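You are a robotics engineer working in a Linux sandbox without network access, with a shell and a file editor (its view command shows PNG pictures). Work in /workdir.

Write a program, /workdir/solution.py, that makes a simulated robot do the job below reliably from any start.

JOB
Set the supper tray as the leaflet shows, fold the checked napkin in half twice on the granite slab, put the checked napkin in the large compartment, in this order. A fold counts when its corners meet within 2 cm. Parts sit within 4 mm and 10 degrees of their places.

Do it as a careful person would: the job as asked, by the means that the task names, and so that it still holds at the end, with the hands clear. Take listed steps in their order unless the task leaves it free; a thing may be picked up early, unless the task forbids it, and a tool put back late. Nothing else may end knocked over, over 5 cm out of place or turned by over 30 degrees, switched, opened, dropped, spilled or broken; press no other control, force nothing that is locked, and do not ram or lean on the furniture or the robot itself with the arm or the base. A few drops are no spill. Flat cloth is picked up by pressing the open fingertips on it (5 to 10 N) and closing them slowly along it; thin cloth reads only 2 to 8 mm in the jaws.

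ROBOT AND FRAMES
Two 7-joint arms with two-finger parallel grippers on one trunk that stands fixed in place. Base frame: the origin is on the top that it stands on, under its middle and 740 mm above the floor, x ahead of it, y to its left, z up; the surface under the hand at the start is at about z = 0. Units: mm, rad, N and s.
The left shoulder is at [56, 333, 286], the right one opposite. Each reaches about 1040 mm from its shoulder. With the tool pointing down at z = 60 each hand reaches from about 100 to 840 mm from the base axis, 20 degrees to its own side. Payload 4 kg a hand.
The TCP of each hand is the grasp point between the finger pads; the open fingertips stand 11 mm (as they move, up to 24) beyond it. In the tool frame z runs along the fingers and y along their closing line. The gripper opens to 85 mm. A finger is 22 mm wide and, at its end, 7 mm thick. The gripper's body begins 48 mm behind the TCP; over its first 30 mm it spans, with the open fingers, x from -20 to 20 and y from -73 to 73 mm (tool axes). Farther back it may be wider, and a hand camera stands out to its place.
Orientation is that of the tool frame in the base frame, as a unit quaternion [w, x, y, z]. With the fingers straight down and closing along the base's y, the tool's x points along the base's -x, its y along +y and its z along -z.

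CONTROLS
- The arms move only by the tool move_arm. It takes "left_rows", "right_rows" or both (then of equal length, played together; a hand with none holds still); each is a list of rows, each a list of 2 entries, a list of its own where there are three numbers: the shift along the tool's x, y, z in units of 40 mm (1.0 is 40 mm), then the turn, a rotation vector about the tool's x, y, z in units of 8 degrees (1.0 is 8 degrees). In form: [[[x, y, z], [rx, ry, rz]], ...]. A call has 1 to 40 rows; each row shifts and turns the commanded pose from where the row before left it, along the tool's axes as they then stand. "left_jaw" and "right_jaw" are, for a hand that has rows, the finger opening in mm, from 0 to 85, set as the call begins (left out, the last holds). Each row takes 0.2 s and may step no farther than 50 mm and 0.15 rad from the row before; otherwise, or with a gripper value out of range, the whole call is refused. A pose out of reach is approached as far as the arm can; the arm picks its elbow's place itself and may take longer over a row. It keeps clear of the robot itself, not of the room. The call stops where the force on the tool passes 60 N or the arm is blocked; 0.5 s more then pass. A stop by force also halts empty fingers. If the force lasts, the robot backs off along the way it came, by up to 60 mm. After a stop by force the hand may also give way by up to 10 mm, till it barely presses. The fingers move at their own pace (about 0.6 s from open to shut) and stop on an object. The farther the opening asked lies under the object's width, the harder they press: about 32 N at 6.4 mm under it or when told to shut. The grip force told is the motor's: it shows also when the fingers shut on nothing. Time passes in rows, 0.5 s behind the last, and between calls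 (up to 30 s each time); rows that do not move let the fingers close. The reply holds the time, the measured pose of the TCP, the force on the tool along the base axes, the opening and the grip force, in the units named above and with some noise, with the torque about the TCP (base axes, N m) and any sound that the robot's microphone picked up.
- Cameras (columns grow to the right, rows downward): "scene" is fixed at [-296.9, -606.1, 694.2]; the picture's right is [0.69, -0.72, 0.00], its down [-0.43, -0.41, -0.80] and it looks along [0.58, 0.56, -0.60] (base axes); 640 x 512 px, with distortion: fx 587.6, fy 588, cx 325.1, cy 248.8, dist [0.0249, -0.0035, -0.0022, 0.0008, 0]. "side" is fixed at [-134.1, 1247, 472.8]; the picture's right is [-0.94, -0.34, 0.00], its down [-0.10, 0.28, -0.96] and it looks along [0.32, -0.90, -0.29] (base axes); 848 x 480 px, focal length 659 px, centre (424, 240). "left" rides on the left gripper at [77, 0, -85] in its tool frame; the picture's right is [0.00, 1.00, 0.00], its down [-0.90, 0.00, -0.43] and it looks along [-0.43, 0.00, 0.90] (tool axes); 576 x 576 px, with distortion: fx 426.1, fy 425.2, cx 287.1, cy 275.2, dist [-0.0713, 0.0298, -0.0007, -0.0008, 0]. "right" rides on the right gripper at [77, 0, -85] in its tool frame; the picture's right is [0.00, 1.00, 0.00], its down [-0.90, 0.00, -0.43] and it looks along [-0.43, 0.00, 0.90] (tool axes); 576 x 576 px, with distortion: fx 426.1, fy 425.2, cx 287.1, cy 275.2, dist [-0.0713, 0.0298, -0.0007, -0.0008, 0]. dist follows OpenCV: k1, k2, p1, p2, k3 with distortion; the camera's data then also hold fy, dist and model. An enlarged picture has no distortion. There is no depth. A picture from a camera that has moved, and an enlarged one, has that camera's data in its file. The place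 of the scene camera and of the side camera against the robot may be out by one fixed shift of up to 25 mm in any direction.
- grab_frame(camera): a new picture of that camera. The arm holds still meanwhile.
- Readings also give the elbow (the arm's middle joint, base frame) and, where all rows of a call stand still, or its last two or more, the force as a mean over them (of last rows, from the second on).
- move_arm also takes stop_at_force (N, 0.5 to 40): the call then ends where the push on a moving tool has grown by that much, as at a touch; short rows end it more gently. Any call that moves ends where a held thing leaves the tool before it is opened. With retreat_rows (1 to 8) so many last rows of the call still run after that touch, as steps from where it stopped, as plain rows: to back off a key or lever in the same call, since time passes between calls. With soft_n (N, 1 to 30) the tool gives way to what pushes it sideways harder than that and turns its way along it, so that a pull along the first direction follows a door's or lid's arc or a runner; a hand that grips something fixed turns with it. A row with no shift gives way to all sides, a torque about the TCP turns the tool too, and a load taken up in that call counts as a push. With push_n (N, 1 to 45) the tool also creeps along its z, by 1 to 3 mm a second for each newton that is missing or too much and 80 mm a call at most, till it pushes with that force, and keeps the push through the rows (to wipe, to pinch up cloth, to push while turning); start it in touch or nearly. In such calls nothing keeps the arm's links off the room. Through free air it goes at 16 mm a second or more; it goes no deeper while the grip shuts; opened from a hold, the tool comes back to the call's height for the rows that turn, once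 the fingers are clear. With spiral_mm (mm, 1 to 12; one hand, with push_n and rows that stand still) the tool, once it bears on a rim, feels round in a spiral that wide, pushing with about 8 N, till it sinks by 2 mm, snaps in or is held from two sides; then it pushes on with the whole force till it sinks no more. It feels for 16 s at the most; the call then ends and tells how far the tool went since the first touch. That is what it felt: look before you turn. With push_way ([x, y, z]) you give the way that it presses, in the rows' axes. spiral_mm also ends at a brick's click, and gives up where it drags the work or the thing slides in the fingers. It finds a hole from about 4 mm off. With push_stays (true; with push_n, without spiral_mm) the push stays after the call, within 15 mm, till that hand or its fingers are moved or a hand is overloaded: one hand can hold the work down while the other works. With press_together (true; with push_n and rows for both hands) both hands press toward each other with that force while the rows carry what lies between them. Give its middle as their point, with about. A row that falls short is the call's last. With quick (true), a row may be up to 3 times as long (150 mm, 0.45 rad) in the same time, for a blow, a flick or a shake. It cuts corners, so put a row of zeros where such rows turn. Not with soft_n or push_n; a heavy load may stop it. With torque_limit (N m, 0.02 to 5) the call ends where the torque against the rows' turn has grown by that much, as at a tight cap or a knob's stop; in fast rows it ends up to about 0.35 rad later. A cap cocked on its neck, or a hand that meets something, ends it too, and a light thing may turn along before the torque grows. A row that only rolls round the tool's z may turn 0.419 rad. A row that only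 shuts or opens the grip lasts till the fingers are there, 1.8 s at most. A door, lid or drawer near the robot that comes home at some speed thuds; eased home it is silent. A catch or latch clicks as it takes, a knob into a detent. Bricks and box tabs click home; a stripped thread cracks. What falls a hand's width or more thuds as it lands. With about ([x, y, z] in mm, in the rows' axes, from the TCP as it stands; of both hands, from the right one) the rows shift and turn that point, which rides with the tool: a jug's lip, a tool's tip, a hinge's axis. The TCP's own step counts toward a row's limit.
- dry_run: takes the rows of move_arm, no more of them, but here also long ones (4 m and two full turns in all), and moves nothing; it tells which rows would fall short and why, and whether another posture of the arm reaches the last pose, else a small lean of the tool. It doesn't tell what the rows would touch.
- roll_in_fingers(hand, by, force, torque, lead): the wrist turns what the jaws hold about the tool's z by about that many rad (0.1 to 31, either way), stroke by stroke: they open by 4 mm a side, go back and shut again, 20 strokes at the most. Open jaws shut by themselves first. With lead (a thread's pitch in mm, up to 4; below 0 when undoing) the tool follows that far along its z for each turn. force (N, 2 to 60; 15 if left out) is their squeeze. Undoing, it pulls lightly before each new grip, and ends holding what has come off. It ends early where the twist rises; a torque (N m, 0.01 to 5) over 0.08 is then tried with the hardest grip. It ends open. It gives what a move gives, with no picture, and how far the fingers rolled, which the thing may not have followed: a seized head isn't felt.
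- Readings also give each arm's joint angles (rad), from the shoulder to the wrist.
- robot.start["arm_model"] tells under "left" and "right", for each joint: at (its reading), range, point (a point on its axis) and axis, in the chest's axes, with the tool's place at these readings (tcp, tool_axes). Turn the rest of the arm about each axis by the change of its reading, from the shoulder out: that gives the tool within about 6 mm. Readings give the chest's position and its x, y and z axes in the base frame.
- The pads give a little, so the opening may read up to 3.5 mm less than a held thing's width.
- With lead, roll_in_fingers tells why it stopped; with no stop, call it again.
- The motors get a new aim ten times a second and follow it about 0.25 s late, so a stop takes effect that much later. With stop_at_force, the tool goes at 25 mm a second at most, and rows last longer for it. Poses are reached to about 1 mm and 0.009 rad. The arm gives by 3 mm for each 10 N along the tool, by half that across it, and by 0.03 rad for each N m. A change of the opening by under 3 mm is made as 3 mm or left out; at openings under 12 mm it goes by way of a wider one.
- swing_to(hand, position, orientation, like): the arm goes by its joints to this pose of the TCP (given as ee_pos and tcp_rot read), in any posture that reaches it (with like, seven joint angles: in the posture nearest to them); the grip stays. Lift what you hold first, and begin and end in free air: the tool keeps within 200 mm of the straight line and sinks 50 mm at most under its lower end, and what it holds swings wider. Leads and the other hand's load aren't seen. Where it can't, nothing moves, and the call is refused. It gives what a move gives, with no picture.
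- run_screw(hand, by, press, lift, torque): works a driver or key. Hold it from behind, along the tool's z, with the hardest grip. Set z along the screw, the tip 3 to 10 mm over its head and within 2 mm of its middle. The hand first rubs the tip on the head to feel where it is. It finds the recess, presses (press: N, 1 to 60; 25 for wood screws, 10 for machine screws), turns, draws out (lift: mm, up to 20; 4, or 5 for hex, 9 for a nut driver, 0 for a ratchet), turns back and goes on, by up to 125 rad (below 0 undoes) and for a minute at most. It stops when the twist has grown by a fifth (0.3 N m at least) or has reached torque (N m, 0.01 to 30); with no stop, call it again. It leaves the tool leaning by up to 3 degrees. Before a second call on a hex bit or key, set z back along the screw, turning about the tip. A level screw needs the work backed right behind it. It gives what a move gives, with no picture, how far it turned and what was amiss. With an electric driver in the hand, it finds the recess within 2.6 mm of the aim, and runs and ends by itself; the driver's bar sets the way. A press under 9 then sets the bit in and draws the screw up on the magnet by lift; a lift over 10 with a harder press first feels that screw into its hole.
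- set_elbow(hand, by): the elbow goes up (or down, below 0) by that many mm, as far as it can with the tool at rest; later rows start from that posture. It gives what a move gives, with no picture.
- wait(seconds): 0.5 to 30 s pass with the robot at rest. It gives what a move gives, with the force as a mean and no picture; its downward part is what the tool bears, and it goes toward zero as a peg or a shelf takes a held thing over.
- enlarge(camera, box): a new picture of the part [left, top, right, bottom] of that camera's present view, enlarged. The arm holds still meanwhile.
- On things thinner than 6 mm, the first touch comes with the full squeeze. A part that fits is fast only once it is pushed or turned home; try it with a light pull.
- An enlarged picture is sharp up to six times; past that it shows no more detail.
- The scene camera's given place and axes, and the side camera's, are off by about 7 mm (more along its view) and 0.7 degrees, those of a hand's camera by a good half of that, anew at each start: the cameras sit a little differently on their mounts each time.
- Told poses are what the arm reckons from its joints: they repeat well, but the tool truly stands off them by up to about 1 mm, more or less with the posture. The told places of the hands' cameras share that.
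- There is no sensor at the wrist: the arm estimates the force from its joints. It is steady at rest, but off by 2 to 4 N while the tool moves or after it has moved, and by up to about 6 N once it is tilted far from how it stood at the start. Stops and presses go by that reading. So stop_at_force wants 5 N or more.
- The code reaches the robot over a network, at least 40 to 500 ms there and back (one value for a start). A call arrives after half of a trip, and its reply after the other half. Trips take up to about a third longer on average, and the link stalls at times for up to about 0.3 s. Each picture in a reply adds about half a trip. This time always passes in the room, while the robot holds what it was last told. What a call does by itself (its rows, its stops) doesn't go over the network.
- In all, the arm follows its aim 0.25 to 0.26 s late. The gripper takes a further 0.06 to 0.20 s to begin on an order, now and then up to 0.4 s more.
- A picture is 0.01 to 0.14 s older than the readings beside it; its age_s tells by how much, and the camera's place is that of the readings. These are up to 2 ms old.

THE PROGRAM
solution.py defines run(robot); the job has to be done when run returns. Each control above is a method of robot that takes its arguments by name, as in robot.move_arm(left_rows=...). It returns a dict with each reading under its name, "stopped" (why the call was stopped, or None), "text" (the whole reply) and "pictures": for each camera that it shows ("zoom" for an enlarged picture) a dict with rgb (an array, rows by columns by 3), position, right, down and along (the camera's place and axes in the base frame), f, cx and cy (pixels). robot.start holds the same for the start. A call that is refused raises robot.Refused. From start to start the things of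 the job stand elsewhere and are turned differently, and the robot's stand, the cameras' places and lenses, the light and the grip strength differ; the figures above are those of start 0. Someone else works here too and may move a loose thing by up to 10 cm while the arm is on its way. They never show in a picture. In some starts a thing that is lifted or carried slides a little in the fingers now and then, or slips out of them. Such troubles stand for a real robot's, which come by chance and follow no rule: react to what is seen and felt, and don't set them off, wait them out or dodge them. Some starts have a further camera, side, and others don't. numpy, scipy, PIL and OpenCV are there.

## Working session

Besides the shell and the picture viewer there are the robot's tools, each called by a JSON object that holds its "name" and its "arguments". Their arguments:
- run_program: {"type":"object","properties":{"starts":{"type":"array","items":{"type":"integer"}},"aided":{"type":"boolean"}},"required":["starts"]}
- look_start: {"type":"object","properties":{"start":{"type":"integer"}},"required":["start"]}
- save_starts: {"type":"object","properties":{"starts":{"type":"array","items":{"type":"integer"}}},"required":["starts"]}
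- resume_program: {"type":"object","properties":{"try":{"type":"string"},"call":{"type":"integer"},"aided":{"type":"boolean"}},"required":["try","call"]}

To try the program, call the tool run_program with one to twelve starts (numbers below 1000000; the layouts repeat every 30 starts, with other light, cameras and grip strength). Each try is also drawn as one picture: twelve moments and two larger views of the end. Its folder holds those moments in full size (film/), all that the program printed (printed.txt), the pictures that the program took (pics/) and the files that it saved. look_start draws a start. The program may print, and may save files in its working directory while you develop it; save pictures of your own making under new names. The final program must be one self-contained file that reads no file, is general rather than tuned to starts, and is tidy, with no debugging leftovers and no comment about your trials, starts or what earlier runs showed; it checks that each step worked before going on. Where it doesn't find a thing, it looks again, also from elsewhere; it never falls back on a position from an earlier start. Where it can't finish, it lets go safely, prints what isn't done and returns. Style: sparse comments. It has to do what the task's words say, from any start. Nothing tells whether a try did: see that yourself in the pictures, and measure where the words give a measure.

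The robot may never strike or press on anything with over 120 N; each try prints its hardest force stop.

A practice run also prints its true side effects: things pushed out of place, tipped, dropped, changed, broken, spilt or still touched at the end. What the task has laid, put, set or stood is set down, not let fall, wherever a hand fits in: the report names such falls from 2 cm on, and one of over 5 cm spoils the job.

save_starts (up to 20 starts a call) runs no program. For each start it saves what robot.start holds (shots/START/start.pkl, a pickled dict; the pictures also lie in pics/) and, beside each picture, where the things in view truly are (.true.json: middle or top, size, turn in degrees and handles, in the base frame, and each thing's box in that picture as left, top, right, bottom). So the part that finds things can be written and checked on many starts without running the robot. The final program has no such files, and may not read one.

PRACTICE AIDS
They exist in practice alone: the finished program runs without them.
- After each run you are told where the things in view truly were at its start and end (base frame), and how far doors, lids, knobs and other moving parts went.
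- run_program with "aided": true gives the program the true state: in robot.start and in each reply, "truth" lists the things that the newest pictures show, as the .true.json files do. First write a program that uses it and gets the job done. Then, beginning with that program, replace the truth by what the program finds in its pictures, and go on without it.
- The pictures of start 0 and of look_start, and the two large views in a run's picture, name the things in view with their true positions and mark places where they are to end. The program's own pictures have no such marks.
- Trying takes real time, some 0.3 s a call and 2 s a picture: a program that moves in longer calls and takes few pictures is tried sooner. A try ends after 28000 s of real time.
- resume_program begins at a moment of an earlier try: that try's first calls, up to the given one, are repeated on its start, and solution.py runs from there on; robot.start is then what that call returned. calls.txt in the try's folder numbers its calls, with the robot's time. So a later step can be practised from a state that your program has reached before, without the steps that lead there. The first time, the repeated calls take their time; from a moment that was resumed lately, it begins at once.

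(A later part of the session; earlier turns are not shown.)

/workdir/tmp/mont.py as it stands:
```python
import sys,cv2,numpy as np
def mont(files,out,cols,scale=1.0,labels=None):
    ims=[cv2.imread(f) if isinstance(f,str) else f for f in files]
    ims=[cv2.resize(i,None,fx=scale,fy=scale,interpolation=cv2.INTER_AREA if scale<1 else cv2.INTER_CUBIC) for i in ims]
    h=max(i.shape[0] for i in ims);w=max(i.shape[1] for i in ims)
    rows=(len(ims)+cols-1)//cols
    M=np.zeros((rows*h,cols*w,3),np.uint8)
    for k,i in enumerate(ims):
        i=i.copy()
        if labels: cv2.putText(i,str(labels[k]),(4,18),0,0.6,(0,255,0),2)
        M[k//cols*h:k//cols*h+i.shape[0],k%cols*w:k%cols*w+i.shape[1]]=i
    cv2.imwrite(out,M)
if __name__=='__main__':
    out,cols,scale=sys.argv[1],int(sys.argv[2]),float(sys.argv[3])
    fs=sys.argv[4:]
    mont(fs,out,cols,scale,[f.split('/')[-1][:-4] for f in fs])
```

{"name": "run_program", "arguments": {"starts": [101112,101113,101114,101115,101116,101117,101118,101119,101120,101121,101122,101123]}}

```text
start 101112: the program ran to its end; ended at 507 s after 214 calls; force stops 0; side effects: none; picture: runs/078_start101112/film.png
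truly, at the start (base frame, mm): soup cup middle [121.0, -45.0, 34.0], turned -26.0 degrees; soup cup cover middle [259.0, -2.0, 17.0], turned -118.0 degrees; salt pot middle [594.0, 133.0, 27.0], turned -79.0 degrees; pepper pot middle [515.0, 101.0, 27.0], turned 33.0 degrees; relish dish middle [453.0, -16.0, 16.0], turned -111.0 degrees; beech soup spoon middle [292.0, 63.0, 7.0], turned -116.0 degrees; checked napkin middle [371.0, -594.0, 8.0], its own corners [[209.0, -422.0, 9.0], [202.0, -746.0, 9.0], [525.0, -759.0, 9.0], [532.0, -436.0, 9.0]], 100% lying open; granite slab top [371.0, -593.0, 8.0], turned -91.0 degrees; large compartment top [301.0, -192.0, 6.0], turned -91.0 degrees; supper tray middle [357.0, -223.0, 9.0], turned -91.0 degrees; leaflet middle [646.0, -178.0, 133.0], turned -91.0 degrees; empanada middle [422.0, 271.0, 23.0], turned -88.0 degrees; empanada middle [340.0, 272.0, 23.0], turned -97.0 degrees; walnut board middle [340.0, 272.0, 6.0], turned -91.0 degrees; empanada middle [258.0, 273.0, 23.0], turned -86.0 degrees
truly, at the end (base frame, mm): soup cup middle [464.0, -138.0, 40.0], turned -81.0 degrees; soup cup cover middle [463.0, -138.0, 84.0], turned -144.0 degrees; salt pot middle [442.0, -282.0, 33.0], turned -92.0 degrees; pepper pot middle [483.0, -330.0, 33.0], turned 31.0 degrees; relish dish middle [462.0, -220.0, 22.0], turned -134.0 degrees; beech soup spoon middle [295.0, -329.0, 13.0], turned -91.0 degrees; checked napkin middle [304.0, -197.0, 10.0], its own corners [[226.0, -278.0, 8.0], [233.0, -271.0, 9.0], [230.0, -273.0, 10.0], [231.0, -272.0, 7.0]], 27% lying open; granite slab top [371.0, -593.0, 8.0], turned -91.0 degrees; large compartment top [301.0, -193.0, 6.0], turned -91.0 degrees
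truly, parts that move: white pizza box left back ear turns from 90 (shut) to 0 (open) degrees: 0 at the start, 0 to 0 on the way, 0 at the end; white pizza box inner wall turns from 90 (shut) to 0 (open) degrees: 0 at the start, 0 to 0 on the way, 0 at the end; white pizza box right front ear turns from 90 (shut) to 0 (open) degrees: -0 at the start, -0 to -0 on the way, -0 at the end; white pizza box front wall turns from 90 (shut) to 0 (open) degrees: -0 at the start, -0 to -0 on the way, -0 at the end
The tray is set and the folded napkin lies in it.

start 101113: the program ran to its end; ended at 591 s after 220 calls; force stops 0; side effects: none; picture: runs/078_start101113/film.png
truly, at the start (base frame, mm): soup cup middle [270.0, 349.0, 34.0], turned -82.0 degrees; soup cup cover middle [416.0, 380.0, 17.0], turned -92.0 degrees; salt pot middle [472.0, 497.0, 27.0], turned 49.0 degrees; pepper pot middle [510.0, 434.0, 27.0], turned -59.0 degrees; relish dish middle [536.0, 542.0, 16.0], turned -54.0 degrees; beech soup spoon middle [328.0, 483.0, 7.0], turned -88.0 degrees; checked napkin middle [407.0, -205.0, 8.0], its own corners [[244.0, -33.0, 9.0], [237.0, -357.0, 9.0], [560.0, -370.0, 9.0], [567.0, -47.0, 9.0]], 100% lying open; granite slab top [406.0, -205.0, 8.0], turned -91.0 degrees; large compartment top [336.0, 197.0, 6.0], turned -91.0 degrees; supper tray middle [392.0, 166.0, 9.0], turned -91.0 degrees; leaflet middle [682.0, 233.0, 133.0], turned -91.0 degrees; empanada middle [457.0, 660.0, 23.0], turned -88.0 degrees; empanada middle [375.0, 661.0, 23.0], turned -97.0 degrees; walnut board middle [375.0, 661.0, 6.0], turned -91.0 degrees; empanada middle [293.0, 662.0, 23.0], turned -86.0 degrees
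truly, at the end (base frame, mm): soup cup middle [499.0, 252.0, 40.0], turned -114.0 degrees; soup cup cover middle [499.0, 252.0, 84.0], turned -123.0 degrees; salt pot middle [477.0, 106.0, 33.0], turned 29.0 degrees; pepper pot middle [519.0, 58.0, 33.0], turned -91.0 degrees; relish dish middle [497.0, 169.0, 22.0], turned -114.0 degrees; beech soup spoon middle [330.0, 61.0, 13.0], turned -91.0 degrees; checked napkin middle [334.0, 200.0, 10.0], its own corners [[417.0, 124.0, 7.0], [410.0, 123.0, 8.0], [411.0, 123.0, 7.0], [401.0, 124.0, 7.0]], 27% lying open; granite slab top [406.0, -205.0, 8.0], turned -91.0 degrees; large compartment top [336.0, 197.0, 6.0], turned -91.0 degrees
truly, parts that move: white pizza box inner wall turns from 90 (shut) to 0 (open) degrees: 0 at the start, 0 to 0 on the way, 0 at the end; white pizza box right front ear turns from 90 (shut) to 0 (open) degrees: -0 at the start, -0 to -0 on the way, -0 at the end; white pizza box wall top turns from 90 (shut) to 0 (open) degrees: -0 at the start, -0 to -0 on the way, -0 at the end; white pizza box front wall turns from 90 (shut) to 0 (open) degrees: -0 at the start, -0 to -0 on the way, -0 at the end
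The tray is set and the folded napkin lies in it.

start 101114: the program ran to its end; ended at 609 s after 225 calls; force stops 0; side effects: none; picture: runs/078_start101114/film.png
truly, at the start (base frame, mm): soup cup middle [97.0, -179.0, 34.0], turned -37.0 degrees; soup cup cover middle [307.0, -244.0, 17.0], turned -122.0 degrees; salt pot middle [528.0, -63.0, 27.0], turned 163.0 degrees; pepper pot middle [450.0, -117.0, 27.0], turned -31.0 degrees; relish dish middle [458.0, -218.0, 16.0], turned -88.0 degrees; beech soup spoon middle [292.0, -150.0, 7.0], turned -113.0 degrees; checked napkin middle [371.0, -806.0, 8.0], its own corners [[209.0, -634.0, 9.0], [202.0, -958.0, 9.0], [525.0, -972.0, 9.0], [532.0, -648.0, 9.0]], 100% lying open; granite slab top [371.0, -806.0, 8.0], turned -91.0 degrees; large compartment top [301.0, -404.0, 6.0], turned -91.0 degrees; empanada middle [422.0, 59.0, 23.0], turned -88.0 degrees; leaflet middle [646.0, -390.0, 133.0], turned -91.0 degrees; supper tray middle [357.0, -435.0, 9.0], turned -91.0 degrees; empanada middle [340.0, 60.0, 23.0], turned -97.0 degrees; walnut board middle [340.0, 60.0, 6.0], turned -91.0 degrees; empanada middle [258.0, 61.0, 23.0], turned -86.0 degrees
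truly, at the end (base frame, mm): soup cup middle [459.0, -349.0, 40.0], turned -124.0 degrees; soup cup cover middle [459.0, -349.0, 84.0], turned -150.0 degrees; salt pot middle [438.0, -494.0, 33.0], turned 150.0 degrees; pepper pot middle [481.0, -541.0, 33.0], turned -91.0 degrees; relish dish middle [459.0, -431.0, 22.0], turned -112.0 degrees; beech soup spoon middle [291.0, -542.0, 13.0], turned -91.0 degrees; checked napkin middle [301.0, -409.0, 10.0], its own corners [[228.0, -491.0, 8.0], [229.0, -485.0, 9.0], [222.0, -485.0, 9.0], [229.0, -485.0, 7.0]], 28% lying open; granite slab top [371.0, -806.0, 8.0], turned -91.0 degrees; large compartment top [297.0, -404.0, 6.0], turned -91.0 degrees
truly, parts that move: white pizza box inner wall turns from 90 (shut) to 0 (open) degrees: 0 at the start, 0 to 0 on the way, 0 at the end; white pizza box left front ear turns from 90 (shut) to 0 (open) degrees: -0 at the start, -0 to -0 on the way, -0 at the end; white pizza box right front ear turns from 90 (shut) to 0 (open) degrees: -0 at the start, -0 to -0 on the way, -0 at the end; white pizza box wall top turns from 90 (shut) to 0 (open) degrees: -0 at the start, -0 to -0 on the way, -0 at the end
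The tray is set and the folded napkin lies in it.

start 101115: the program ran to its end; ended at 606 s after 226 calls; force stops 0; side effects: none; picture: runs/078_start101115/film.png
truly, at the start (base frame, mm): soup cup middle [212.0, 354.0, 34.0], turned -113.0 degrees; soup cup cover middle [351.0, 317.0, 17.0], turned -88.0 degrees; salt pot middle [479.0, 436.0, 27.0], turned 11.0 degrees; pepper pot middle [508.0, 508.0, 27.0], turned -35.0 degrees; relish dish middle [418.0, 386.0, 16.0], turned -73.0 degrees; beech soup spoon middle [293.0, 458.0, 7.0], turned -82.0 degrees; checked napkin middle [371.0, -241.0, 8.0], its own corners [[209.0, -69.0, 9.0], [202.0, -392.0, 9.0], [525.0, -406.0, 9.0], [532.0, -82.0, 9.0]], 100% lying open; granite slab top [371.0, -240.0, 8.0], turned -91.0 degrees; large compartment top [301.0, 161.0, 6.0], turned -91.0 degrees; empanada middle [422.0, 624.0, 23.0], turned -88.0 degrees; supper tray middle [357.0, 130.0, 9.0], turned -91.0 degrees; leaflet middle [646.0, 176.0, 133.0], turned -91.0 degrees; empanada middle [340.0, 626.0, 23.0], turned -97.0 degrees; walnut board middle [340.0, 626.0, 6.0], turned -91.0 degrees; empanada middle [258.0, 627.0, 23.0], turned -86.0 degrees
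truly, at the end (base frame, mm): soup cup middle [458.0, 218.0, 40.0], turned -136.0 degrees; soup cup cover middle [457.0, 217.0, 84.0], turned -86.0 degrees; salt pot middle [438.0, 73.0, 33.0], turned -89.0 degrees; pepper pot middle [480.0, 25.0, 33.0], turned -91.0 degrees; relish dish middle [458.0, 135.0, 22.0], turned -75.0 degrees; beech soup spoon middle [289.0, 25.0, 13.0], turned -91.0 degrees; checked napkin middle [296.0, 166.0, 9.0], its own corners [[375.0, 87.0, 9.0], [368.0, 87.0, 8.0], [372.0, 88.0, 8.0], [369.0, 93.0, 7.0]], 27% lying open; granite slab top [371.0, -240.0, 8.0], turned -91.0 degrees; large compartment top [296.0, 162.0, 6.0], turned -91.0 degrees
truly, parts that move: white pizza box inner wall turns from 90 (shut) to 0 (open) degrees: 0 at the start, 0 to 0 on the way, 0 at the end; white pizza box right front ear turns from 90 (shut) to 0 (open) degrees: -0 at the start, -0 to -0 on the way, -0 at the end; white pizza box wall top turns from 90 (shut) to 0 (open) degrees: -0 at the start, -0 to -0 on the way, -0 at the end; white pizza box left front ear turns from 90 (shut) to 0 (open) degrees: -0 at the start, -0 to -0 on the way, -0 at the end; white pizza box front wall turns from 90 (shut) to 0 (open) degrees: -0 at the start, -0 to -0 on the way, -0 at the end
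The tray is set and the folded napkin lies in it.

start 101116: the program ran to its end; ended at 534 s after 221 calls; force stops 0; side effects: none; picture: runs/078_start101116/film.png
truly, at the start (base frame, mm): soup cup middle [97.0, -202.0, 34.0], turned 72.0 degrees; soup cup cover middle [323.0, -232.0, 17.0], turned -104.0 degrees; salt pot middle [460.0, -61.0, 27.0], turned 78.0 degrees; pepper pot middle [474.0, -133.0, 27.0], turned -166.0 degrees; relish dish middle [448.0, -217.0, 16.0], turned -80.0 degrees; beech soup spoon middle [227.0, -91.0, 7.0], turned -148.0 degrees; checked napkin middle [371.0, -806.0, 8.0], its own corners [[209.0, -634.0, 9.0], [202.0, -958.0, 9.0], [525.0, -972.0, 9.0], [532.0, -648.0, 9.0]], 100% lying open; granite slab top [371.0, -806.0, 8.0], turned -91.0 degrees; large compartment top [301.0, -404.0, 6.0], turned -91.0 degrees; supper tray middle [357.0, -435.0, 9.0], turned -91.0 degrees; leaflet middle [646.0, -390.0, 133.0], turned -91.0 degrees; empanada middle [422.0, 59.0, 23.0], turned -88.0 degrees; empanada middle [340.0, 60.0, 23.0], turned -97.0 degrees; walnut board middle [340.0, 60.0, 6.0], turned -91.0 degrees; white pizza box right front ear middle [468.0, 249.0, 2.0], turned to -0.0 degrees (shut 90.0, open 0.0); empanada middle [258.0, 61.0, 23.0], turned -86.0 degrees
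truly, at the end (base frame, mm): soup cup middle [464.0, -350.0, 40.0], turned -17.0 degrees; soup cup cover middle [464.0, -349.0, 84.0], turned -137.0 degrees; salt pot middle [442.0, -494.0, 33.0], turned 30.0 degrees; pepper pot middle [484.0, -542.0, 33.0], turned 150.0 degrees; relish dish middle [463.0, -432.0, 22.0], turned -98.0 degrees; beech soup spoon middle [295.0, -542.0, 13.0], turned -91.0 degrees; checked napkin middle [307.0, -410.0, 11.0], its own corners [[227.0, -490.0, 8.0], [236.0, -485.0, 9.0], [231.0, -485.0, 9.0], [235.0, -485.0, 7.0]], 27% lying open; granite slab top [371.0, -806.0, 8.0], turned -91.0 degrees; large compartment top [301.0, -404.0, 6.0], turned -91.0 degrees
truly, parts that move: white pizza box right front ear turns from 90 (shut) to 0 (open) degrees: -0 at the start, -0 to -0 on the way, -0 at the end; white pizza box inner wall turns from 90 (shut) to 0 (open) degrees: 0 at the start, 0 to 0 on the way, 0 at the end; white pizza box wall top turns from 90 (shut) to 0 (open) degrees: -0 at the start, -0 to -0 on the way, -0 at the end; white pizza box left front ear turns from 90 (shut) to 0 (open) degrees: -0 at the start, -0 to -0 on the way, -0 at the end
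Stopped: a corner of the napkin has flipped back. Not done: put it in the large compartment

start 101117: the program ran to its end; ended at 469 s after 197 calls; force stops 0; side effects: none; picture: runs/078_start101117/film.png
truly, at the start (base frame, mm): soup cup middle [207.0, 451.0, 34.0], turned -71.0 degrees; soup cup cover middle [358.0, 411.0, 17.0], turned -105.0 degrees; salt pot middle [522.0, 486.0, 27.0], turned -59.0 degrees; pepper pot middle [457.0, 512.0, 27.0], turned 115.0 degrees; relish dish middle [511.0, 577.0, 16.0], turned -92.0 degrees; beech soup spoon middle [325.0, 449.0, 7.0], turned -61.0 degrees; checked napkin middle [371.0, -170.0, 8.0], its own corners [[209.0, 2.0, 9.0], [202.0, -322.0, 9.0], [525.0, -335.0, 9.0], [532.0, -12.0, 9.0]], 100% lying open; granite slab top [371.0, -169.0, 8.0], turned -91.0 degrees; large compartment top [301.0, 232.0, 6.0], turned -91.0 degrees; supper tray middle [357.0, 201.0, 9.0], turned -91.0 degrees; leaflet middle [646.0, 247.0, 133.0], turned -91.0 degrees; empanada middle [422.0, 695.0, 23.0], turned -88.0 degrees; empanada middle [340.0, 696.0, 23.0], turned -97.0 degrees; walnut board middle [340.0, 696.0, 6.0], turned -91.0 degrees; empanada middle [258.0, 698.0, 23.0], turned -86.0 degrees
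truly, at the end (base frame, mm): soup cup middle [462.0, 281.0, 40.0], turned -97.0 degrees; soup cup cover middle [462.0, 281.0, 84.0], turned -135.0 degrees; salt pot middle [448.0, 143.0, 27.0], turned 56.0 degrees; pepper pot middle [457.0, 512.0, 27.0], turned 115.0 degrees; relish dish middle [464.0, 198.0, 22.0], turned -92.0 degrees; beech soup spoon middle [325.0, 449.0, 7.0], turned -61.0 degrees; checked napkin middle [371.0, -170.0, 8.0], its own corners [[209.0, 2.0, 9.0], [202.0, -322.0, 9.0], [525.0, -335.0, 9.0], [532.0, -12.0, 9.0]], 100% lying open; granite slab top [371.0, -169.0, 8.0], turned -91.0 degrees; large compartment top [302.0, 219.0, 6.0], turned -89.0 degrees; empanada middle [258.0, 698.0, 23.0], turned -86.0 degrees
truly, parts that move: white pizza box inner wall turns from 90 (shut) to 0 (open) degrees: 0 at the start, 0 to 0 on the way, 0 at the end; white pizza box wall top turns from 90 (shut) to 0 (open) degrees: -0 at the start, -0 to -0 on the way, -0 at the end; white pizza box front wall turns from 90 (shut) to 0 (open) degrees: -0 at the start, -0 to -0 on the way, -0 at the end; white pizza box right front ear turns from 90 (shut) to 0 (open) degrees: -0 at the start, -0 to -0 on the way, -0 at the end
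Stopped: the salt doesn't sit in its place. Not done: set the salt, set the pepper, set the spoon, check the tray, fold the napkin, fold it again, put it in the large compartment

start 101118: the program ran to its end; ended at 735 s after 281 calls; force stops 0; side effects: none; picture: runs/078_start101118/film.png
truly, at the start (base frame, mm): soup cup middle [207.0, 328.0, 34.0], turned -82.0 degrees; soup cup cover middle [355.0, 345.0, 17.0], turned -91.0 degrees; salt pot middle [494.0, 542.0, 27.0], turned 135.0 degrees; pepper pot middle [522.0, 461.0, 27.0], turned -80.0 degrees; relish dish middle [453.0, 375.0, 16.0], turned -82.0 degrees; beech soup spoon middle [167.0, 442.0, 7.0], turned -54.0 degrees; checked napkin middle [371.0, -241.0, 8.0], its own corners [[209.0, -69.0, 9.0], [202.0, -392.0, 9.0], [525.0, -406.0, 9.0], [532.0, -82.0, 9.0]], 100% lying open; granite slab top [371.0, -240.0, 8.0], turned -91.0 degrees; large compartment top [301.0, 161.0, 6.0], turned -91.0 degrees; leaflet middle [646.0, 176.0, 133.0], turned -91.0 degrees; empanada middle [422.0, 624.0, 23.0], turned -88.0 degrees; supper tray middle [357.0, 130.0, 9.0], turned -91.0 degrees; empanada middle [340.0, 626.0, 23.0], turned -97.0 degrees; walnut board middle [340.0, 626.0, 6.0], turned -91.0 degrees; empanada middle [258.0, 627.0, 23.0], turned -86.0 degrees
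truly, at the end (base frame, mm): soup cup middle [469.0, 213.0, 40.0], turned -112.0 degrees; soup cup cover middle [470.0, 214.0, 84.0], turned -121.0 degrees; salt pot middle [446.0, 69.0, 33.0], turned 28.0 degrees; pepper pot middle [486.0, 20.0, 33.0], turned -96.0 degrees; relish dish middle [466.0, 132.0, 22.0], turned -110.0 degrees; beech soup spoon middle [300.0, 24.0, 13.0], turned -91.0 degrees; checked napkin middle [302.0, 166.0, 10.0], its own corners [[380.0, 84.0, 9.0], [373.0, 86.0, 8.0], [371.0, 84.0, 8.0], [370.0, 89.0, 7.0]], 27% lying open; granite slab top [371.0, -240.0, 8.0], turned -91.0 degrees; large compartment top [306.0, 160.0, 6.0], turned -92.0 degrees
truly, parts that move: white pizza box inner wall turns from 90 (shut) to 0 (open) degrees: 0 at the start, 0 to 0 on the way, 0 at the end; white pizza box right front ear turns from 90 (shut) to 0 (open) degrees: -0 at the start, -0 to -0 on the way, -0 at the end; white pizza box wall top turns from 90 (shut) to 0 (open) degrees: -0 at the start, -0 to -0 on the way, -0 at the end; white pizza box left front ear turns from 90 (shut) to 0 (open) degrees: -0 at the start, -0 to -0 on the way, -0 at the end; white pizza box front wall turns from 90 (shut) to 0 (open) degrees: -0 at the start, -0 to -0 on the way, -0 at the end
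The tray is set and the folded napkin lies in it.

start 101119: the program ran to its end; ended at 531 s after 224 calls; force stops 0; side effects: none; picture: runs/078_start101119/film.png
truly, at the start (base frame, mm): soup cup middle [265.0, 306.0, 34.0], turned -99.0 degrees; soup cup cover middle [392.0, 340.0, 17.0], turned -91.0 degrees; salt pot middle [441.0, 474.0, 27.0], turned -101.0 degrees; pepper pot middle [472.0, 413.0, 27.0], turned -62.0 degrees; relish dish middle [568.0, 502.0, 16.0], turned -129.0 degrees; beech soup spoon middle [224.0, 389.0, 7.0], turned -76.0 degrees; checked napkin middle [371.0, -241.0, 8.0], its own corners [[209.0, -69.0, 9.0], [202.0, -392.0, 9.0], [525.0, -406.0, 9.0], [532.0, -82.0, 9.0]], 100% lying open; granite slab top [371.0, -240.0, 8.0], turned -91.0 degrees; large compartment top [301.0, 161.0, 6.0], turned -91.0 degrees; leaflet middle [646.0, 176.0, 133.0], turned -92.0 degrees; supper tray middle [357.0, 130.0, 9.0], turned -91.0 degrees; empanada middle [422.0, 624.0, 23.0], turned -88.0 degrees; empanada middle [340.0, 626.0, 23.0], turned -97.0 degrees; walnut board middle [340.0, 626.0, 6.0], turned -91.0 degrees
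truly, at the end (base frame, mm): soup cup middle [462.0, 217.0, 40.0], turned -99.0 degrees; soup cup cover middle [462.0, 217.0, 84.0], turned -120.0 degrees; salt pot middle [442.0, 70.0, 33.0], turned -91.0 degrees; pepper pot middle [483.0, 23.0, 33.0], turned -90.0 degrees; relish dish middle [462.0, 134.0, 22.0], turned -157.0 degrees; beech soup spoon middle [295.0, 24.0, 13.0], turned -91.0 degrees; checked napkin middle [299.0, 166.0, 9.0], its own corners [[375.0, 83.0, 9.0], [370.0, 85.0, 9.0], [372.0, 85.0, 8.0], [372.0, 93.0, 7.0]], 27% lying open; granite slab top [371.0, -240.0, 8.0], turned -91.0 degrees; large compartment top [301.0, 161.0, 6.0], turned -91.0 degrees
truly, parts that move: white pizza box inner wall turns from 90 (shut) to 0 (open) degrees: 0 at the start, 0 to 0 on the way, 0 at the end; white pizza box right front ear turns from 90 (shut) to 0 (open) degrees: -0 at the start, -0 to -0 on the way, -0 at the end; white pizza box wall top turns from 90 (shut) to 0 (open) degrees: -0 at the start, -0 to -0 on the way, -0 at the end; white pizza box front wall turns from 90 (shut) to 0 (open) degrees: -0 at the start, -0 to -0 on the way, -0 at the end; white pizza box left side turns from 90 (shut) to 0 (open) degrees: 0 at the start, 0 to 0 on the way, 0 at the end
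The tray is set and the folded napkin lies in it.

start 101120: the program ran to its end; ended at 562 s after 223 calls; force stops 0; side effects: none; picture: runs/078_start101120/film.png
truly, at the start (base frame, mm): soup cup middle [174.0, 371.0, 34.0], turned -120.0 degrees; soup cup cover middle [350.0, 382.0, 17.0], turned -114.0 degrees; salt pot middle [532.0, 478.0, 27.0], turned -162.0 degrees; pepper pot middle [555.0, 573.0, 27.0], turned -180.0 degrees; relish dish middle [481.0, 415.0, 16.0], turned -60.0 degrees; beech soup spoon middle [251.0, 483.0, 7.0], turned -98.0 degrees; checked napkin middle [407.0, -205.0, 8.0], its own corners [[244.0, -33.0, 9.0], [237.0, -357.0, 9.0], [560.0, -370.0, 9.0], [567.0, -47.0, 9.0]], 100% lying open; granite slab top [406.0, -205.0, 8.0], turned -91.0 degrees; large compartment top [336.0, 197.0, 6.0], turned -91.0 degrees; empanada middle [457.0, 660.0, 23.0], turned -88.0 degrees; leaflet middle [682.0, 211.0, 133.0], turned -91.0 degrees; empanada middle [375.0, 661.0, 23.0], turned -97.0 degrees; walnut board middle [375.0, 661.0, 6.0], turned -91.0 degrees; supper tray middle [392.0, 166.0, 9.0], turned -91.0 degrees; empanada middle [293.0, 662.0, 23.0], turned -86.0 degrees
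truly, at the end (base frame, mm): soup cup middle [499.0, 251.0, 40.0], turned 174.0 degrees; soup cup cover middle [499.0, 252.0, 84.0], turned -143.0 degrees; salt pot middle [477.0, 106.0, 33.0], turned 149.0 degrees; pepper pot middle [518.0, 59.0, 33.0], turned 154.0 degrees; relish dish middle [498.0, 169.0, 22.0], turned -88.0 degrees; beech soup spoon middle [330.0, 60.0, 13.0], turned -91.0 degrees; checked napkin middle [333.0, 201.0, 10.0], its own corners [[415.0, 122.0, 9.0], [409.0, 123.0, 8.0], [409.0, 122.0, 7.0], [403.0, 126.0, 7.0]], 27% lying open; granite slab top [406.0, -205.0, 8.0], turned -91.0 degrees; large compartment top [336.0, 197.0, 6.0], turned -91.0 degrees
truly, parts that move: white pizza box inner wall turns from 90 (shut) to 0 (open) degrees: 0 at the start, 0 to 0 on the way, 0 at the end; white pizza box right front ear turns from 90 (shut) to 0 (open) degrees: -0 at the start, -0 to -0 on the way, -0 at the end; white pizza box wall top turns from 90 (shut) to 0 (open) degrees: -0 at the start, -0 to -0 on the way, -0 at the end; white pizza box left front ear turns from 90 (shut) to 0 (open) degrees: -0 at the start, -0 to -0 on the way, -0 at the end; white pizza box front wall turns from 90 (shut) to 0 (open) degrees: -0 at the start, -0 to -0 on the way, -0 at the end
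The tray is set and the folded napkin lies in it.

start 101121: the program ran to its end; ended at 522 s after 224 calls; force stops 0; side effects: none; picture: runs/078_start101121/film.png
truly, at the start (base frame, mm): soup cup middle [158.0, 250.0, 34.0], turned -109.0 degrees; soup cup cover middle [325.0, 347.0, 17.0], turned -109.0 degrees; salt pot middle [472.0, 477.0, 27.0], turned 56.0 degrees; pepper pot middle [553.0, 477.0, 27.0], turned -88.0 degrees; relish dish middle [489.0, 398.0, 16.0], turned 42.0 degrees; beech soup spoon middle [310.0, 445.0, 7.0], turned -118.0 degrees; checked napkin middle [371.0, -241.0, 8.0], its own corners [[209.0, -69.0, 9.0], [202.0, -392.0, 9.0], [525.0, -406.0, 9.0], [532.0, -82.0, 9.0]], 100% lying open; granite slab top [371.0, -240.0, 8.0], turned -91.0 degrees; large compartment top [301.0, 161.0, 6.0], turned -91.0 degrees; leaflet middle [646.0, 176.0, 133.0], turned -91.0 degrees; supper tray middle [357.0, 130.0, 9.0], turned -91.0 degrees; empanada middle [422.0, 624.0, 23.0], turned -88.0 degrees; empanada middle [340.0, 626.0, 23.0], turned -97.0 degrees; walnut board middle [340.0, 626.0, 6.0], turned -91.0 degrees; empanada middle [258.0, 627.0, 23.0], turned -86.0 degrees
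truly, at the end (base frame, mm): soup cup middle [463.0, 217.0, 40.0], turned -139.0 degrees; soup cup cover middle [464.0, 217.0, 84.0], turned -140.0 degrees; salt pot middle [442.0, 71.0, 33.0], turned -92.0 degrees; pepper pot middle [483.0, 23.0, 33.0], turned -91.0 degrees; relish dish middle [462.0, 134.0, 22.0], turned 74.0 degrees; beech soup spoon middle [294.0, 24.0, 13.0], turned -91.0 degrees; checked napkin middle [299.0, 168.0, 10.0], its own corners [[380.0, 87.0, 9.0], [373.0, 89.0, 8.0], [370.0, 86.0, 8.0], [368.0, 93.0, 7.0]], 28% lying open; granite slab top [371.0, -240.0, 8.0], turned -91.0 degrees; large compartment top [301.0, 161.0, 6.0], turned -91.0 degrees
truly, parts that move: white pizza box inner wall turns from 90 (shut) to 0 (open) degrees: 0 at the start, 0 to 0 on the way, 0 at the end; white pizza box wall top turns from 90 (shut) to 0 (open) degrees: -0 at the start, -0 to -0 on the way, -0 at the end; white pizza box right front ear turns from 90 (shut) to 0 (open) degrees: -0 at the start, -0 to -0 on the way, -0 at the end; white pizza box front wall turns from 90 (shut) to 0 (open) degrees: -0 at the start, -0 to -0 on the way, -0 at the end; white pizza box left side turns from 90 (shut) to 0 (open) degrees: 0 at the start, 0 to 0 on the way, 0 at the end
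The tray is set and the folded napkin lies in it.

start 101122: the program ran to its end; ended at 516 s after 218 calls; force stops 0; side effects: none; picture: runs/078_start101122/film.png
truly, at the start (base frame, mm): soup cup middle [120.0, -70.0, 34.0], turned -105.0 degrees; soup cup cover middle [257.0, 24.0, 17.0], turned -81.0 degrees; salt pot middle [445.0, 122.0, 27.0], turned -149.0 degrees; pepper pot middle [578.0, 142.0, 27.0], turned -150.0 degrees; relish dish middle [476.0, 1.0, 16.0], turned -73.0 degrees; beech soup spoon middle [237.0, 124.0, 7.0], turned -114.0 degrees; checked napkin middle [371.0, -594.0, 8.0], its own corners [[209.0, -422.0, 9.0], [202.0, -746.0, 9.0], [525.0, -759.0, 9.0], [532.0, -436.0, 9.0]], 100% lying open; granite slab top [371.0, -593.0, 8.0], turned -91.0 degrees; large compartment top [301.0, -192.0, 6.0], turned -91.0 degrees; supper tray middle [357.0, -223.0, 9.0], turned -91.0 degrees; leaflet middle [646.0, -178.0, 133.0], turned -91.0 degrees; empanada middle [422.0, 271.0, 23.0], turned -88.0 degrees; empanada middle [340.0, 272.0, 23.0], turned -97.0 degrees; walnut board middle [340.0, 272.0, 6.0], turned -91.0 degrees; empanada middle [258.0, 273.0, 23.0], turned -86.0 degrees
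truly, at the end (base frame, mm): soup cup middle [465.0, -137.0, 40.0], turned -159.0 degrees; soup cup cover middle [465.0, -136.0, 84.0], turned -104.0 degrees; salt pot middle [442.0, -283.0, 33.0], turned 150.0 degrees; pepper pot middle [484.0, -330.0, 33.0], turned 151.0 degrees; relish dish middle [463.0, -219.0, 22.0], turned -102.0 degrees; beech soup spoon middle [295.0, -329.0, 13.0], turned -91.0 degrees; checked napkin middle [299.0, -198.0, 11.0], its own corners [[225.0, -282.0, 8.0], [234.0, -278.0, 9.0], [228.0, -275.0, 9.0], [233.0, -275.0, 7.0]], 28% lying open; granite slab top [371.0, -593.0, 8.0], turned -91.0 degrees; large compartment top [302.0, -192.0, 6.0], turned -91.0 degrees
truly, parts that move: white pizza box inner wall turns from 90 (shut) to 0 (open) degrees: 0 at the start, 0 to 0 on the way, 0 at the end; white pizza box wall top turns from 90 (shut) to 0 (open) degrees: -0 at the start, -0 to -0 on the way, -0 at the end; white pizza box right front ear turns from 90 (shut) to 0 (open) degrees: -0 at the start, -0 to -0 on the way, -0 at the end; white pizza box left front ear turns from 90 (shut) to 0 (open) degrees: -0 at the start, -0 to -0 on the way, -0 at the end
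The tray is set and the folded napkin lies in it.

start 101123: the program ran to its end; ended at 446 s after 208 calls; force stops 0; side effects: none; picture: runs/078_start101123/film.png
truly, at the start (base frame, mm): soup cup middle [100.0, 68.0, 34.0], turned -82.0 degrees; soup cup cover middle [263.0, 34.0, 17.0], turned -61.0 degrees; salt pot middle [514.0, 137.0, 27.0], turned 87.0 degrees; pepper pot middle [450.0, 173.0, 27.0], turned 61.0 degrees; relish dish middle [419.0, 83.0, 16.0], turned -73.0 degrees; beech soup spoon middle [273.0, 144.0, 7.0], turned -67.0 degrees; checked napkin middle [371.0, -524.0, 8.0], its own corners [[209.0, -352.0, 9.0], [202.0, -675.0, 9.0], [525.0, -689.0, 9.0], [532.0, -365.0, 9.0]], 100% lying open; granite slab top [371.0, -523.0, 8.0], turned -91.0 degrees; large compartment top [301.0, -122.0, 6.0], turned -91.0 degrees; leaflet middle [646.0, -107.0, 133.0], turned -91.0 degrees; supper tray middle [357.0, -152.0, 9.0], turned -91.0 degrees
truly, at the end (base frame, mm): soup cup middle [464.0, -67.0, 40.0], turned -141.0 degrees; soup cup cover middle [463.0, -67.0, 84.0], turned -94.0 degrees; salt pot middle [442.0, -211.0, 33.0], turned 28.0 degrees; pepper pot middle [484.0, -260.0, 33.0], turned 31.0 degrees; relish dish middle [462.0, -148.0, 22.0], turned -97.0 degrees; beech soup spoon middle [294.0, -259.0, 13.0], turned -91.0 degrees; checked napkin middle [294.0, -117.0, 10.0], its own corners [[379.0, -193.0, 7.0], [371.0, -193.0, 8.0], [369.0, -195.0, 7.0], [363.0, -192.0, 7.0]], 27% lying open; granite slab top [371.0, -523.0, 8.0], turned -91.0 degrees; large compartment top [301.0, -122.0, 6.0], turned -91.0 degrees
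truly, parts that move: white pizza box inner wall turns from 90 (shut) to 0 (open) degrees: 0 at the start, 0 to 0 on the way, 0 at the end; white pizza box wall top turns from 90 (shut) to 0 (open) degrees: -0 at the start, -0 to -0 on the way, -0 at the end
The tray is set and the folded napkin lies in it.
```

```bash
cd /workdir/tmp && python rect.py 078 1 101112 101113 101114 101115 101116 101118 101119 101120 101121 101122 101123; cat ../runs/078_start101117/printed.txt; cut -c1-170 ../runs/078_start101117/calls.txt | sed -n '70,200p' | awk '{print}' | cut -c1-110 | head -130
```

```text
Stopped: the salt doesn't sit in its place. Not done: set the salt, set the pepper, set the spoon, check the tray, fold the napkin, fold it again, put it in the large compartment
70 166.5 s move_arm
71 169.1 s move_arm
72 170.3 s move_arm
73 171.6 s move_arm
74 173.8 s move_arm
75 173.9 s grab_frame
76 177.5 s move_arm
77 177.6 s grab_frame
78 186.7 s move_arm
79 186.8 s grab_frame
80 187.7 s move_arm
81 191.0 s move_arm
82 191.1 s grab_frame
83 192.9 s move_arm
84 196.9 s move_arm
85 198.3 s move_arm
86 199.7 s move_arm
87 202.8 s move_arm
88 202.9 s grab_frame
89 205.8 s move_arm
90 205.9 s grab_frame
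91 209.3 s move_arm
92 219.6 s swing_to
93 222.5 s move_arm
94 222.6 s grab_frame
95 222.8 s grab_frame
96 223.9 s move_arm
97 227.3 s move_arm
98 227.4 s grab_frame
99 229.0 s move_arm
100 233.4 s move_arm
101 233.5 s grab_frame
102 235.0 s move_arm
103 237.9 s move_arm
104 239.1 s move_arm
105 240.5 s move_arm
106 242.8 s move_arm
107 242.9 s grab_frame
108 244.7 s move_arm
109 244.8 s grab_frame
110 248.9 s move_arm
111 253.2 s swing_to
112 255.7 s move_arm
113 255.9 s grab_frame
114 256.0 s grab_frame
115 261.0 s move_arm
116 261.1 s grab_frame
117 270.1 s move_arm
118 270.2 s grab_frame
119 271.1 s move_arm
120 274.5 s move_arm
121 274.6 s grab_frame
122 276.1 s move_arm
123 278.7 s move_arm
124 278.8 s grab_frame
125 286.9 s move_arm
126 287.0 s grab_frame
127 287.2 s grab_frame
128 288.1 s move_arm
129 291.5 s move_arm
130 291.6 s grab_frame
131 292.7 s move_arm
132 293.6 s move_arm
133 294.7 s move_arm
134 297.4 s move_arm
135 297.5 s grab_frame
136 305.2 s move_arm
137 305.3 s grab_frame
138 306.1 s move_arm
139 309.6 s move_arm
140 309.7 s grab_frame
141 311.4 s move_arm
142 312.5 s move_arm
143 313.9 s move_arm
144 316.5 s move_arm
145 316.6 s grab_frame
146 327.7 s move_arm
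147 327.8 s grab_frame
148 328.0 s grab_frame
149 328.9 s move_arm
150 332.3 s move_arm
151 332.4 s grab_frame
152 334.1 s move_arm
153 335.2 s move_arm
154 336.6 s move_arm
155 339.6 s move_arm
156 339.7 s grab_frame
157 354.3 s move_arm
158 354.4 s grab_frame
159 354.6 s grab_frame
160 355.5 s move_arm
161 358.9 s move_arm
162 359.0 s grab_frame
163 360.8 s move_arm
164 361.8 s move_arm
165 363.2 s move_arm
166 365.4 s move_arm
167 365.5 s grab_frame
168 389.3 s move_arm
169 398.0 s move_arm
170 399.8 s move_arm
171 399.9 s grab_frame
172 401.8 s move_arm
173 402.0 s grab_frame
174 406.1 s move_arm
175 406.2 s grab_frame
176 409.4 s move_arm
177 409.6 s grab_frame
178 410.4 s move_arm
179 413.8 s move_arm
180 413.9 s grab_frame
181 415.7 s move_arm
182 416.8 s move_arm
183 418.1 s move_arm
184 426.9 s move_arm
185 427.9 s move_arm
186 435.4 s move_arm
187 435.5 s grab_frame
188 451.5 s move_arm
189 451.6 s grab_frame
190 451.8 s grab_frame
191 452.7 s move_arm
192 456.1 s move_arm
193 456.2 s grab_frame
194 458.0 s move_arm
195 459.2 s move_arm
196 460.6 s move_arm
197 468.6 s move_arm
```

View /workdir/tmp/m1.png

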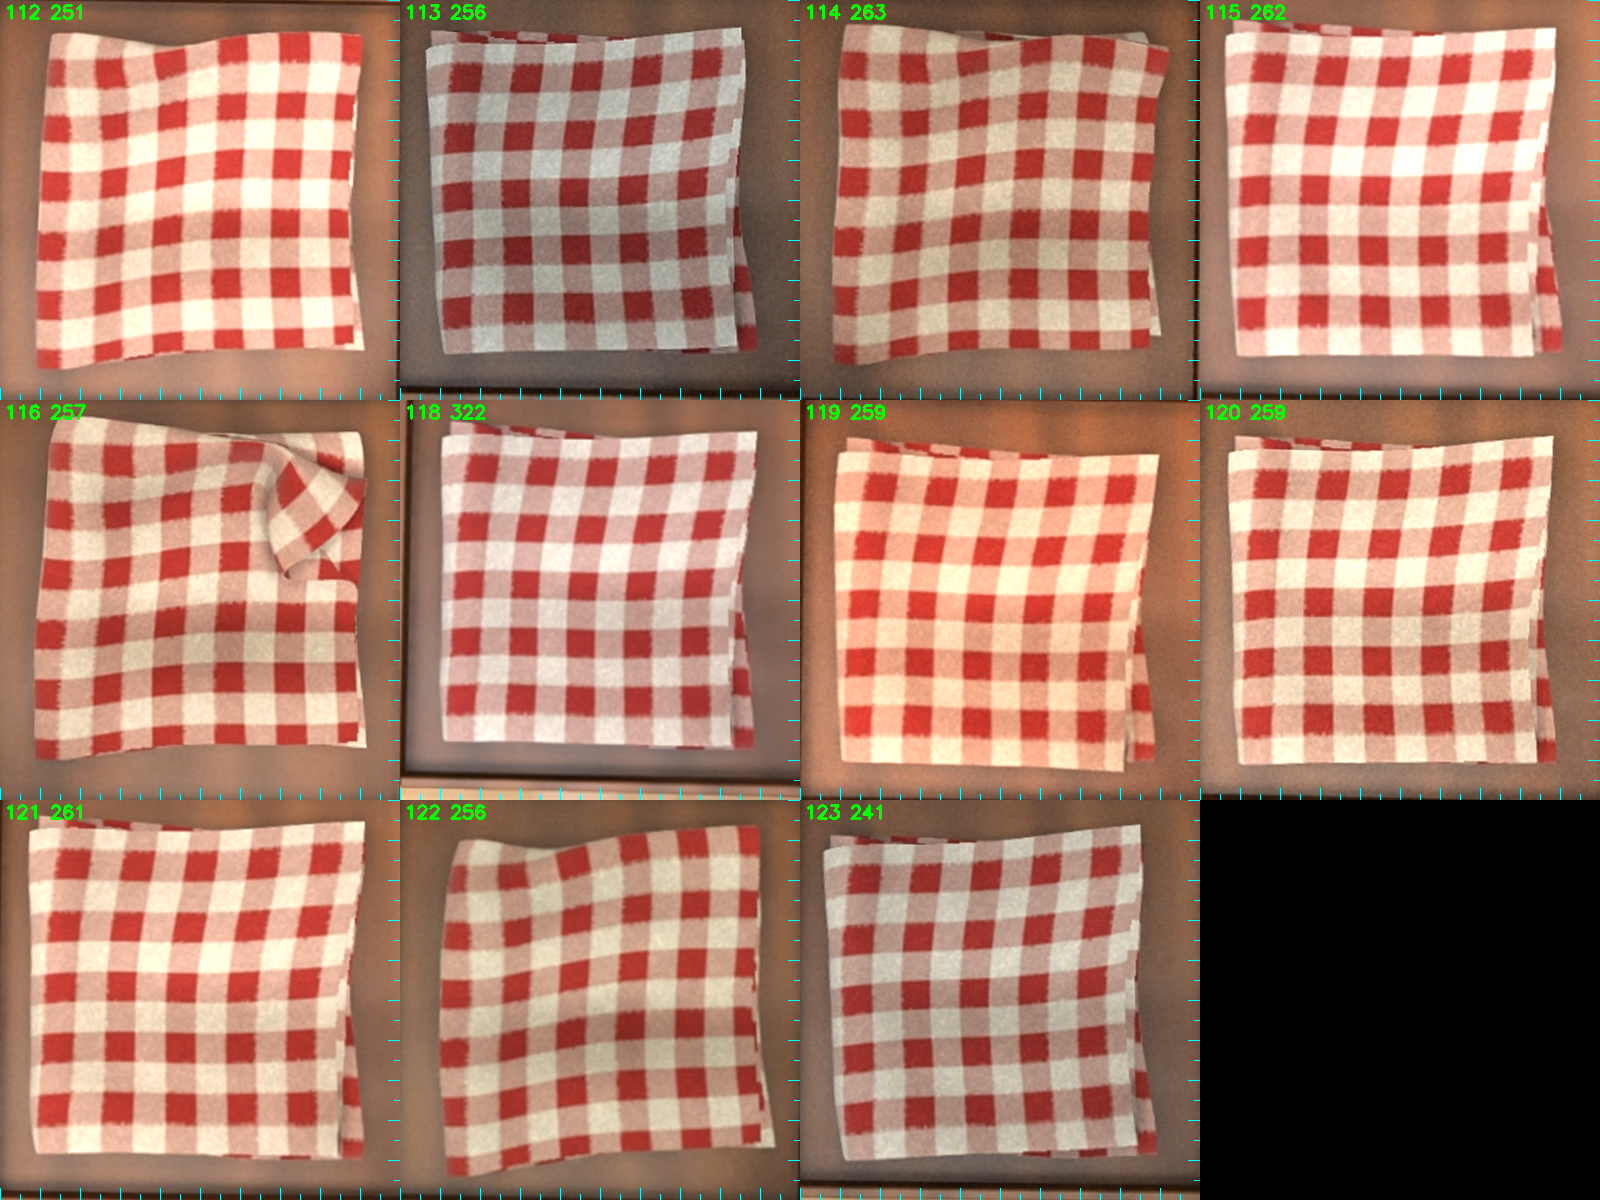

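```bash
cd /workdir && cat dev/e_setting.py
```

```text
class Move:
    """A way to bring a part somewhere: the hand, the part's pose in the tool frame, the opening, and its path."""

    LEVELS = np.array([34.0, 50.0, 76.0, 92.0, 120.0, 170.0])

    def __init__(self, hand, part, hold, opening, goal):
        self.hand, self.part, self.hold, self.opening, self.goal = hand, part, hold, opening, goal
        self.start, self.path = part.pose, None

    def tool_at(self, pose):
        return compose(pose, inverse(self.hold))

    def poses(self):
        start = self.tool_at(self.part.pose)
        hover = raised(start, self.part.top - self.part.tips + 28)
        return [hover, start] + [self.tool_at(pose) for pose in self.path + [self.goal]]

    def route(self, spin, via):
        """The lowest free path by way of a point, with the wrist turning by `spin`, and its cost."""
        a, (b, turned), room = self.part.pose[0], self.goal, self.hand.room
        legs = np.cumsum([0, norm((via - a)[:2]), norm((b - via)[:2])]) + [0, 1, 2]
        run = np.linspace(0, legs[2], int((legs[2] + abs(spin)) / 20) + 2)
        feet = np.stack([np.interp(run, legs, [a[i], via[i], b[i]]) for i in (0, 1)] + [0 * run], axis=1)
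        yaws = np.unwrap([heading(p - self.hand.chain.base) for p in feet], period=360) + spin * run / legs[2]
        flat = [(p, turn(UP, yaw) @ turned) for p, yaw in zip(feet, yaws - yaws[-1])]
        shape = np.vstack([(hand_points(int(self.part.width)) - self.hold[0]) @ self.hold[1], self.part.shape])
        points = np.array([shape @ r.T + p for p, r in flat])
        clear = np.array([room.distance(points + z * UP, (self.part.name,)).min(axis=1) for z in self.LEVELS])
        first, last = np.searchsorted(self.LEVELS, [a[2] + 22, b[2] + 22])
        need = np.minimum.reduce([max(clear[first, 0] - 2, 1) + run / 6, max(clear[last, -1] - 2, 1) + run[::-1] / 6,
                                  np.full(len(run), 13)])
        free = clear >= need
        free[:first, 0] = free[:last, -1] = False
        if not free.any(axis=0).all():
            return np.inf, None
        heights = ndimage.maximum_filter1d(self.LEVELS[np.argmax(free, axis=0)], 3)
        return (heights - 29).mean() * legs[2], [raised(pose, z) for pose, z in zip(flat, heights)]

    def find_path(self, spin):
        a, b = self.part.pose[0], self.goal[0]
        vias = [(a + b) / 2 + k * unit(np.cross(UP, b - a)) for k in (0, 70, -70, 150, -150)]
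        vias += [b + 130 * way(k) for k in (120, 160, 200)] + [a + 90 * way(k) for k in (0, 180, 270)]
        routes = sorted((self.route(spin, via) for via in vias), key=lambda route: route[0])
        for _, self.path in routes[:4]:
            if self.path and self.hand.chain.plan(self.poses(), self.hand.joints)[1] < 0.9:
                return True
        return False


def grips(hand, part):
    """The free ways for a hand to take a part: cost, the part's pose in the tool frame, and the opening."""
    found, level = [], (np.zeros(3), upright(part.pose[1]))
    pitches, depths = ((30, 38, 48, 60, 85), (10, 3)) if part.lies else (part.pitches, (10,))
    pitches = sorted({sign * pitch for pitch in pitches for sign in (1, -1)})
    for yaw, pitch, (ahead, aside, above, opening), deep in product(part.grip_yaws(), pitches, part.spots, depths):
        r = tool(yaw, pitch)
        pad = ahead * level[1][:, 0] + aside * r[:, 1] + (part.tips + above - 10 * r[2, 2] + 11 * abs(r[2, 0])) * UP
        hold = compose(inverse((pad - (reach_of_tips(part.width) - deep) * r[:, 2], r)), level)
        cost = stance(hand, part, compose(part.pose, inverse(hold)), opening)
        if cost < np.inf:
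            lean = abs(abs(pitch) - 45 * part.lies)
            found.append((cost + lean / 50 + (abs(ahead) + 2 * above + 20 - 2 * deep) / 15, hold, opening))
    return found


def stance(hand, part, pose, gap):
    """The cost of having the fingers at a part in this pose."""
    room, stretch = hand.room, hand.chain.stretch(pose)
    points = hand_points(int(gap)) @ pose[1].T + pose[0]
    if stretch >= 1 or points[:, 2].min() < room.level(pose[0]) - 1:
        return np.inf
    walls = room.over_tray(points).min()
    others = room.clearance([pose, raised(pose, 30)], gap, (part.name, "table", "tray", *part.under))
    if others < 3 or walls < -2:
        return np.inf
    return 0.6 * stretch + max(0.0, 1 - others / 22) + max(0.0, 1 - walls / 4) + 2 * (walls < 0.3)


def plan_move(hands, part, goal, period, shunned):
    """The easiest way to bring the part into a pose, or into one turned from it by whole periods."""
    options = []
    for hand in hands:
        sweep = heading(goal[0] - hand.chain.base) - heading(part.pose[0] - hand.chain.base)
        twist = goal[1] @ (part.pose[1] if goal[1][2, 2] < 0.5 else upright(part.pose[1])).T
        first = wrap(heading(twist[:, 0]) - sweep)
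        spins = [spin for spin in first + np.arange(-360, 361, period) if abs(spin) < max(190, 130 + period / 3)]
        for cost, hold, opening in grips(hand, part):
            cost += 0.4 * (hand is not hands[0])
            cost += sum(np.trace(part.pose[1] @ hold[1].T @ r.T) > 2.2 for h, r in shunned if h is hand)
            for spin in spins:
                move = Move(hand, part, hold, opening, (goal[0], turn(UP, spin - first) @ goal[1]))
                options.append((cost + abs(spin) / 400, False, spin, move))

    tried = 0
    while options and tried < 25:
        cost, judged, spin, move = options.pop(int(np.argmin([o[0] for o in options])))
        hand, ends = move.hand, (move.tool_at(part.pose), move.tool_at(move.goal))
        if not judged:
            cost += stance(hand, part, ends[1], part.width + 16)
            if cost < np.inf:
                options.append((cost, True, spin, move))
            continue
        a, b = map(hand.polar, ends)
        b[3] = a[3] + spin + wrap(b[3] - a[3] - spin)
        if hand.chain.plan(hand.arc(a, b), hand.joints)[1] < 0.95:
            if move.find_path(spin):
                return move
            tried += 1
    return None
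```

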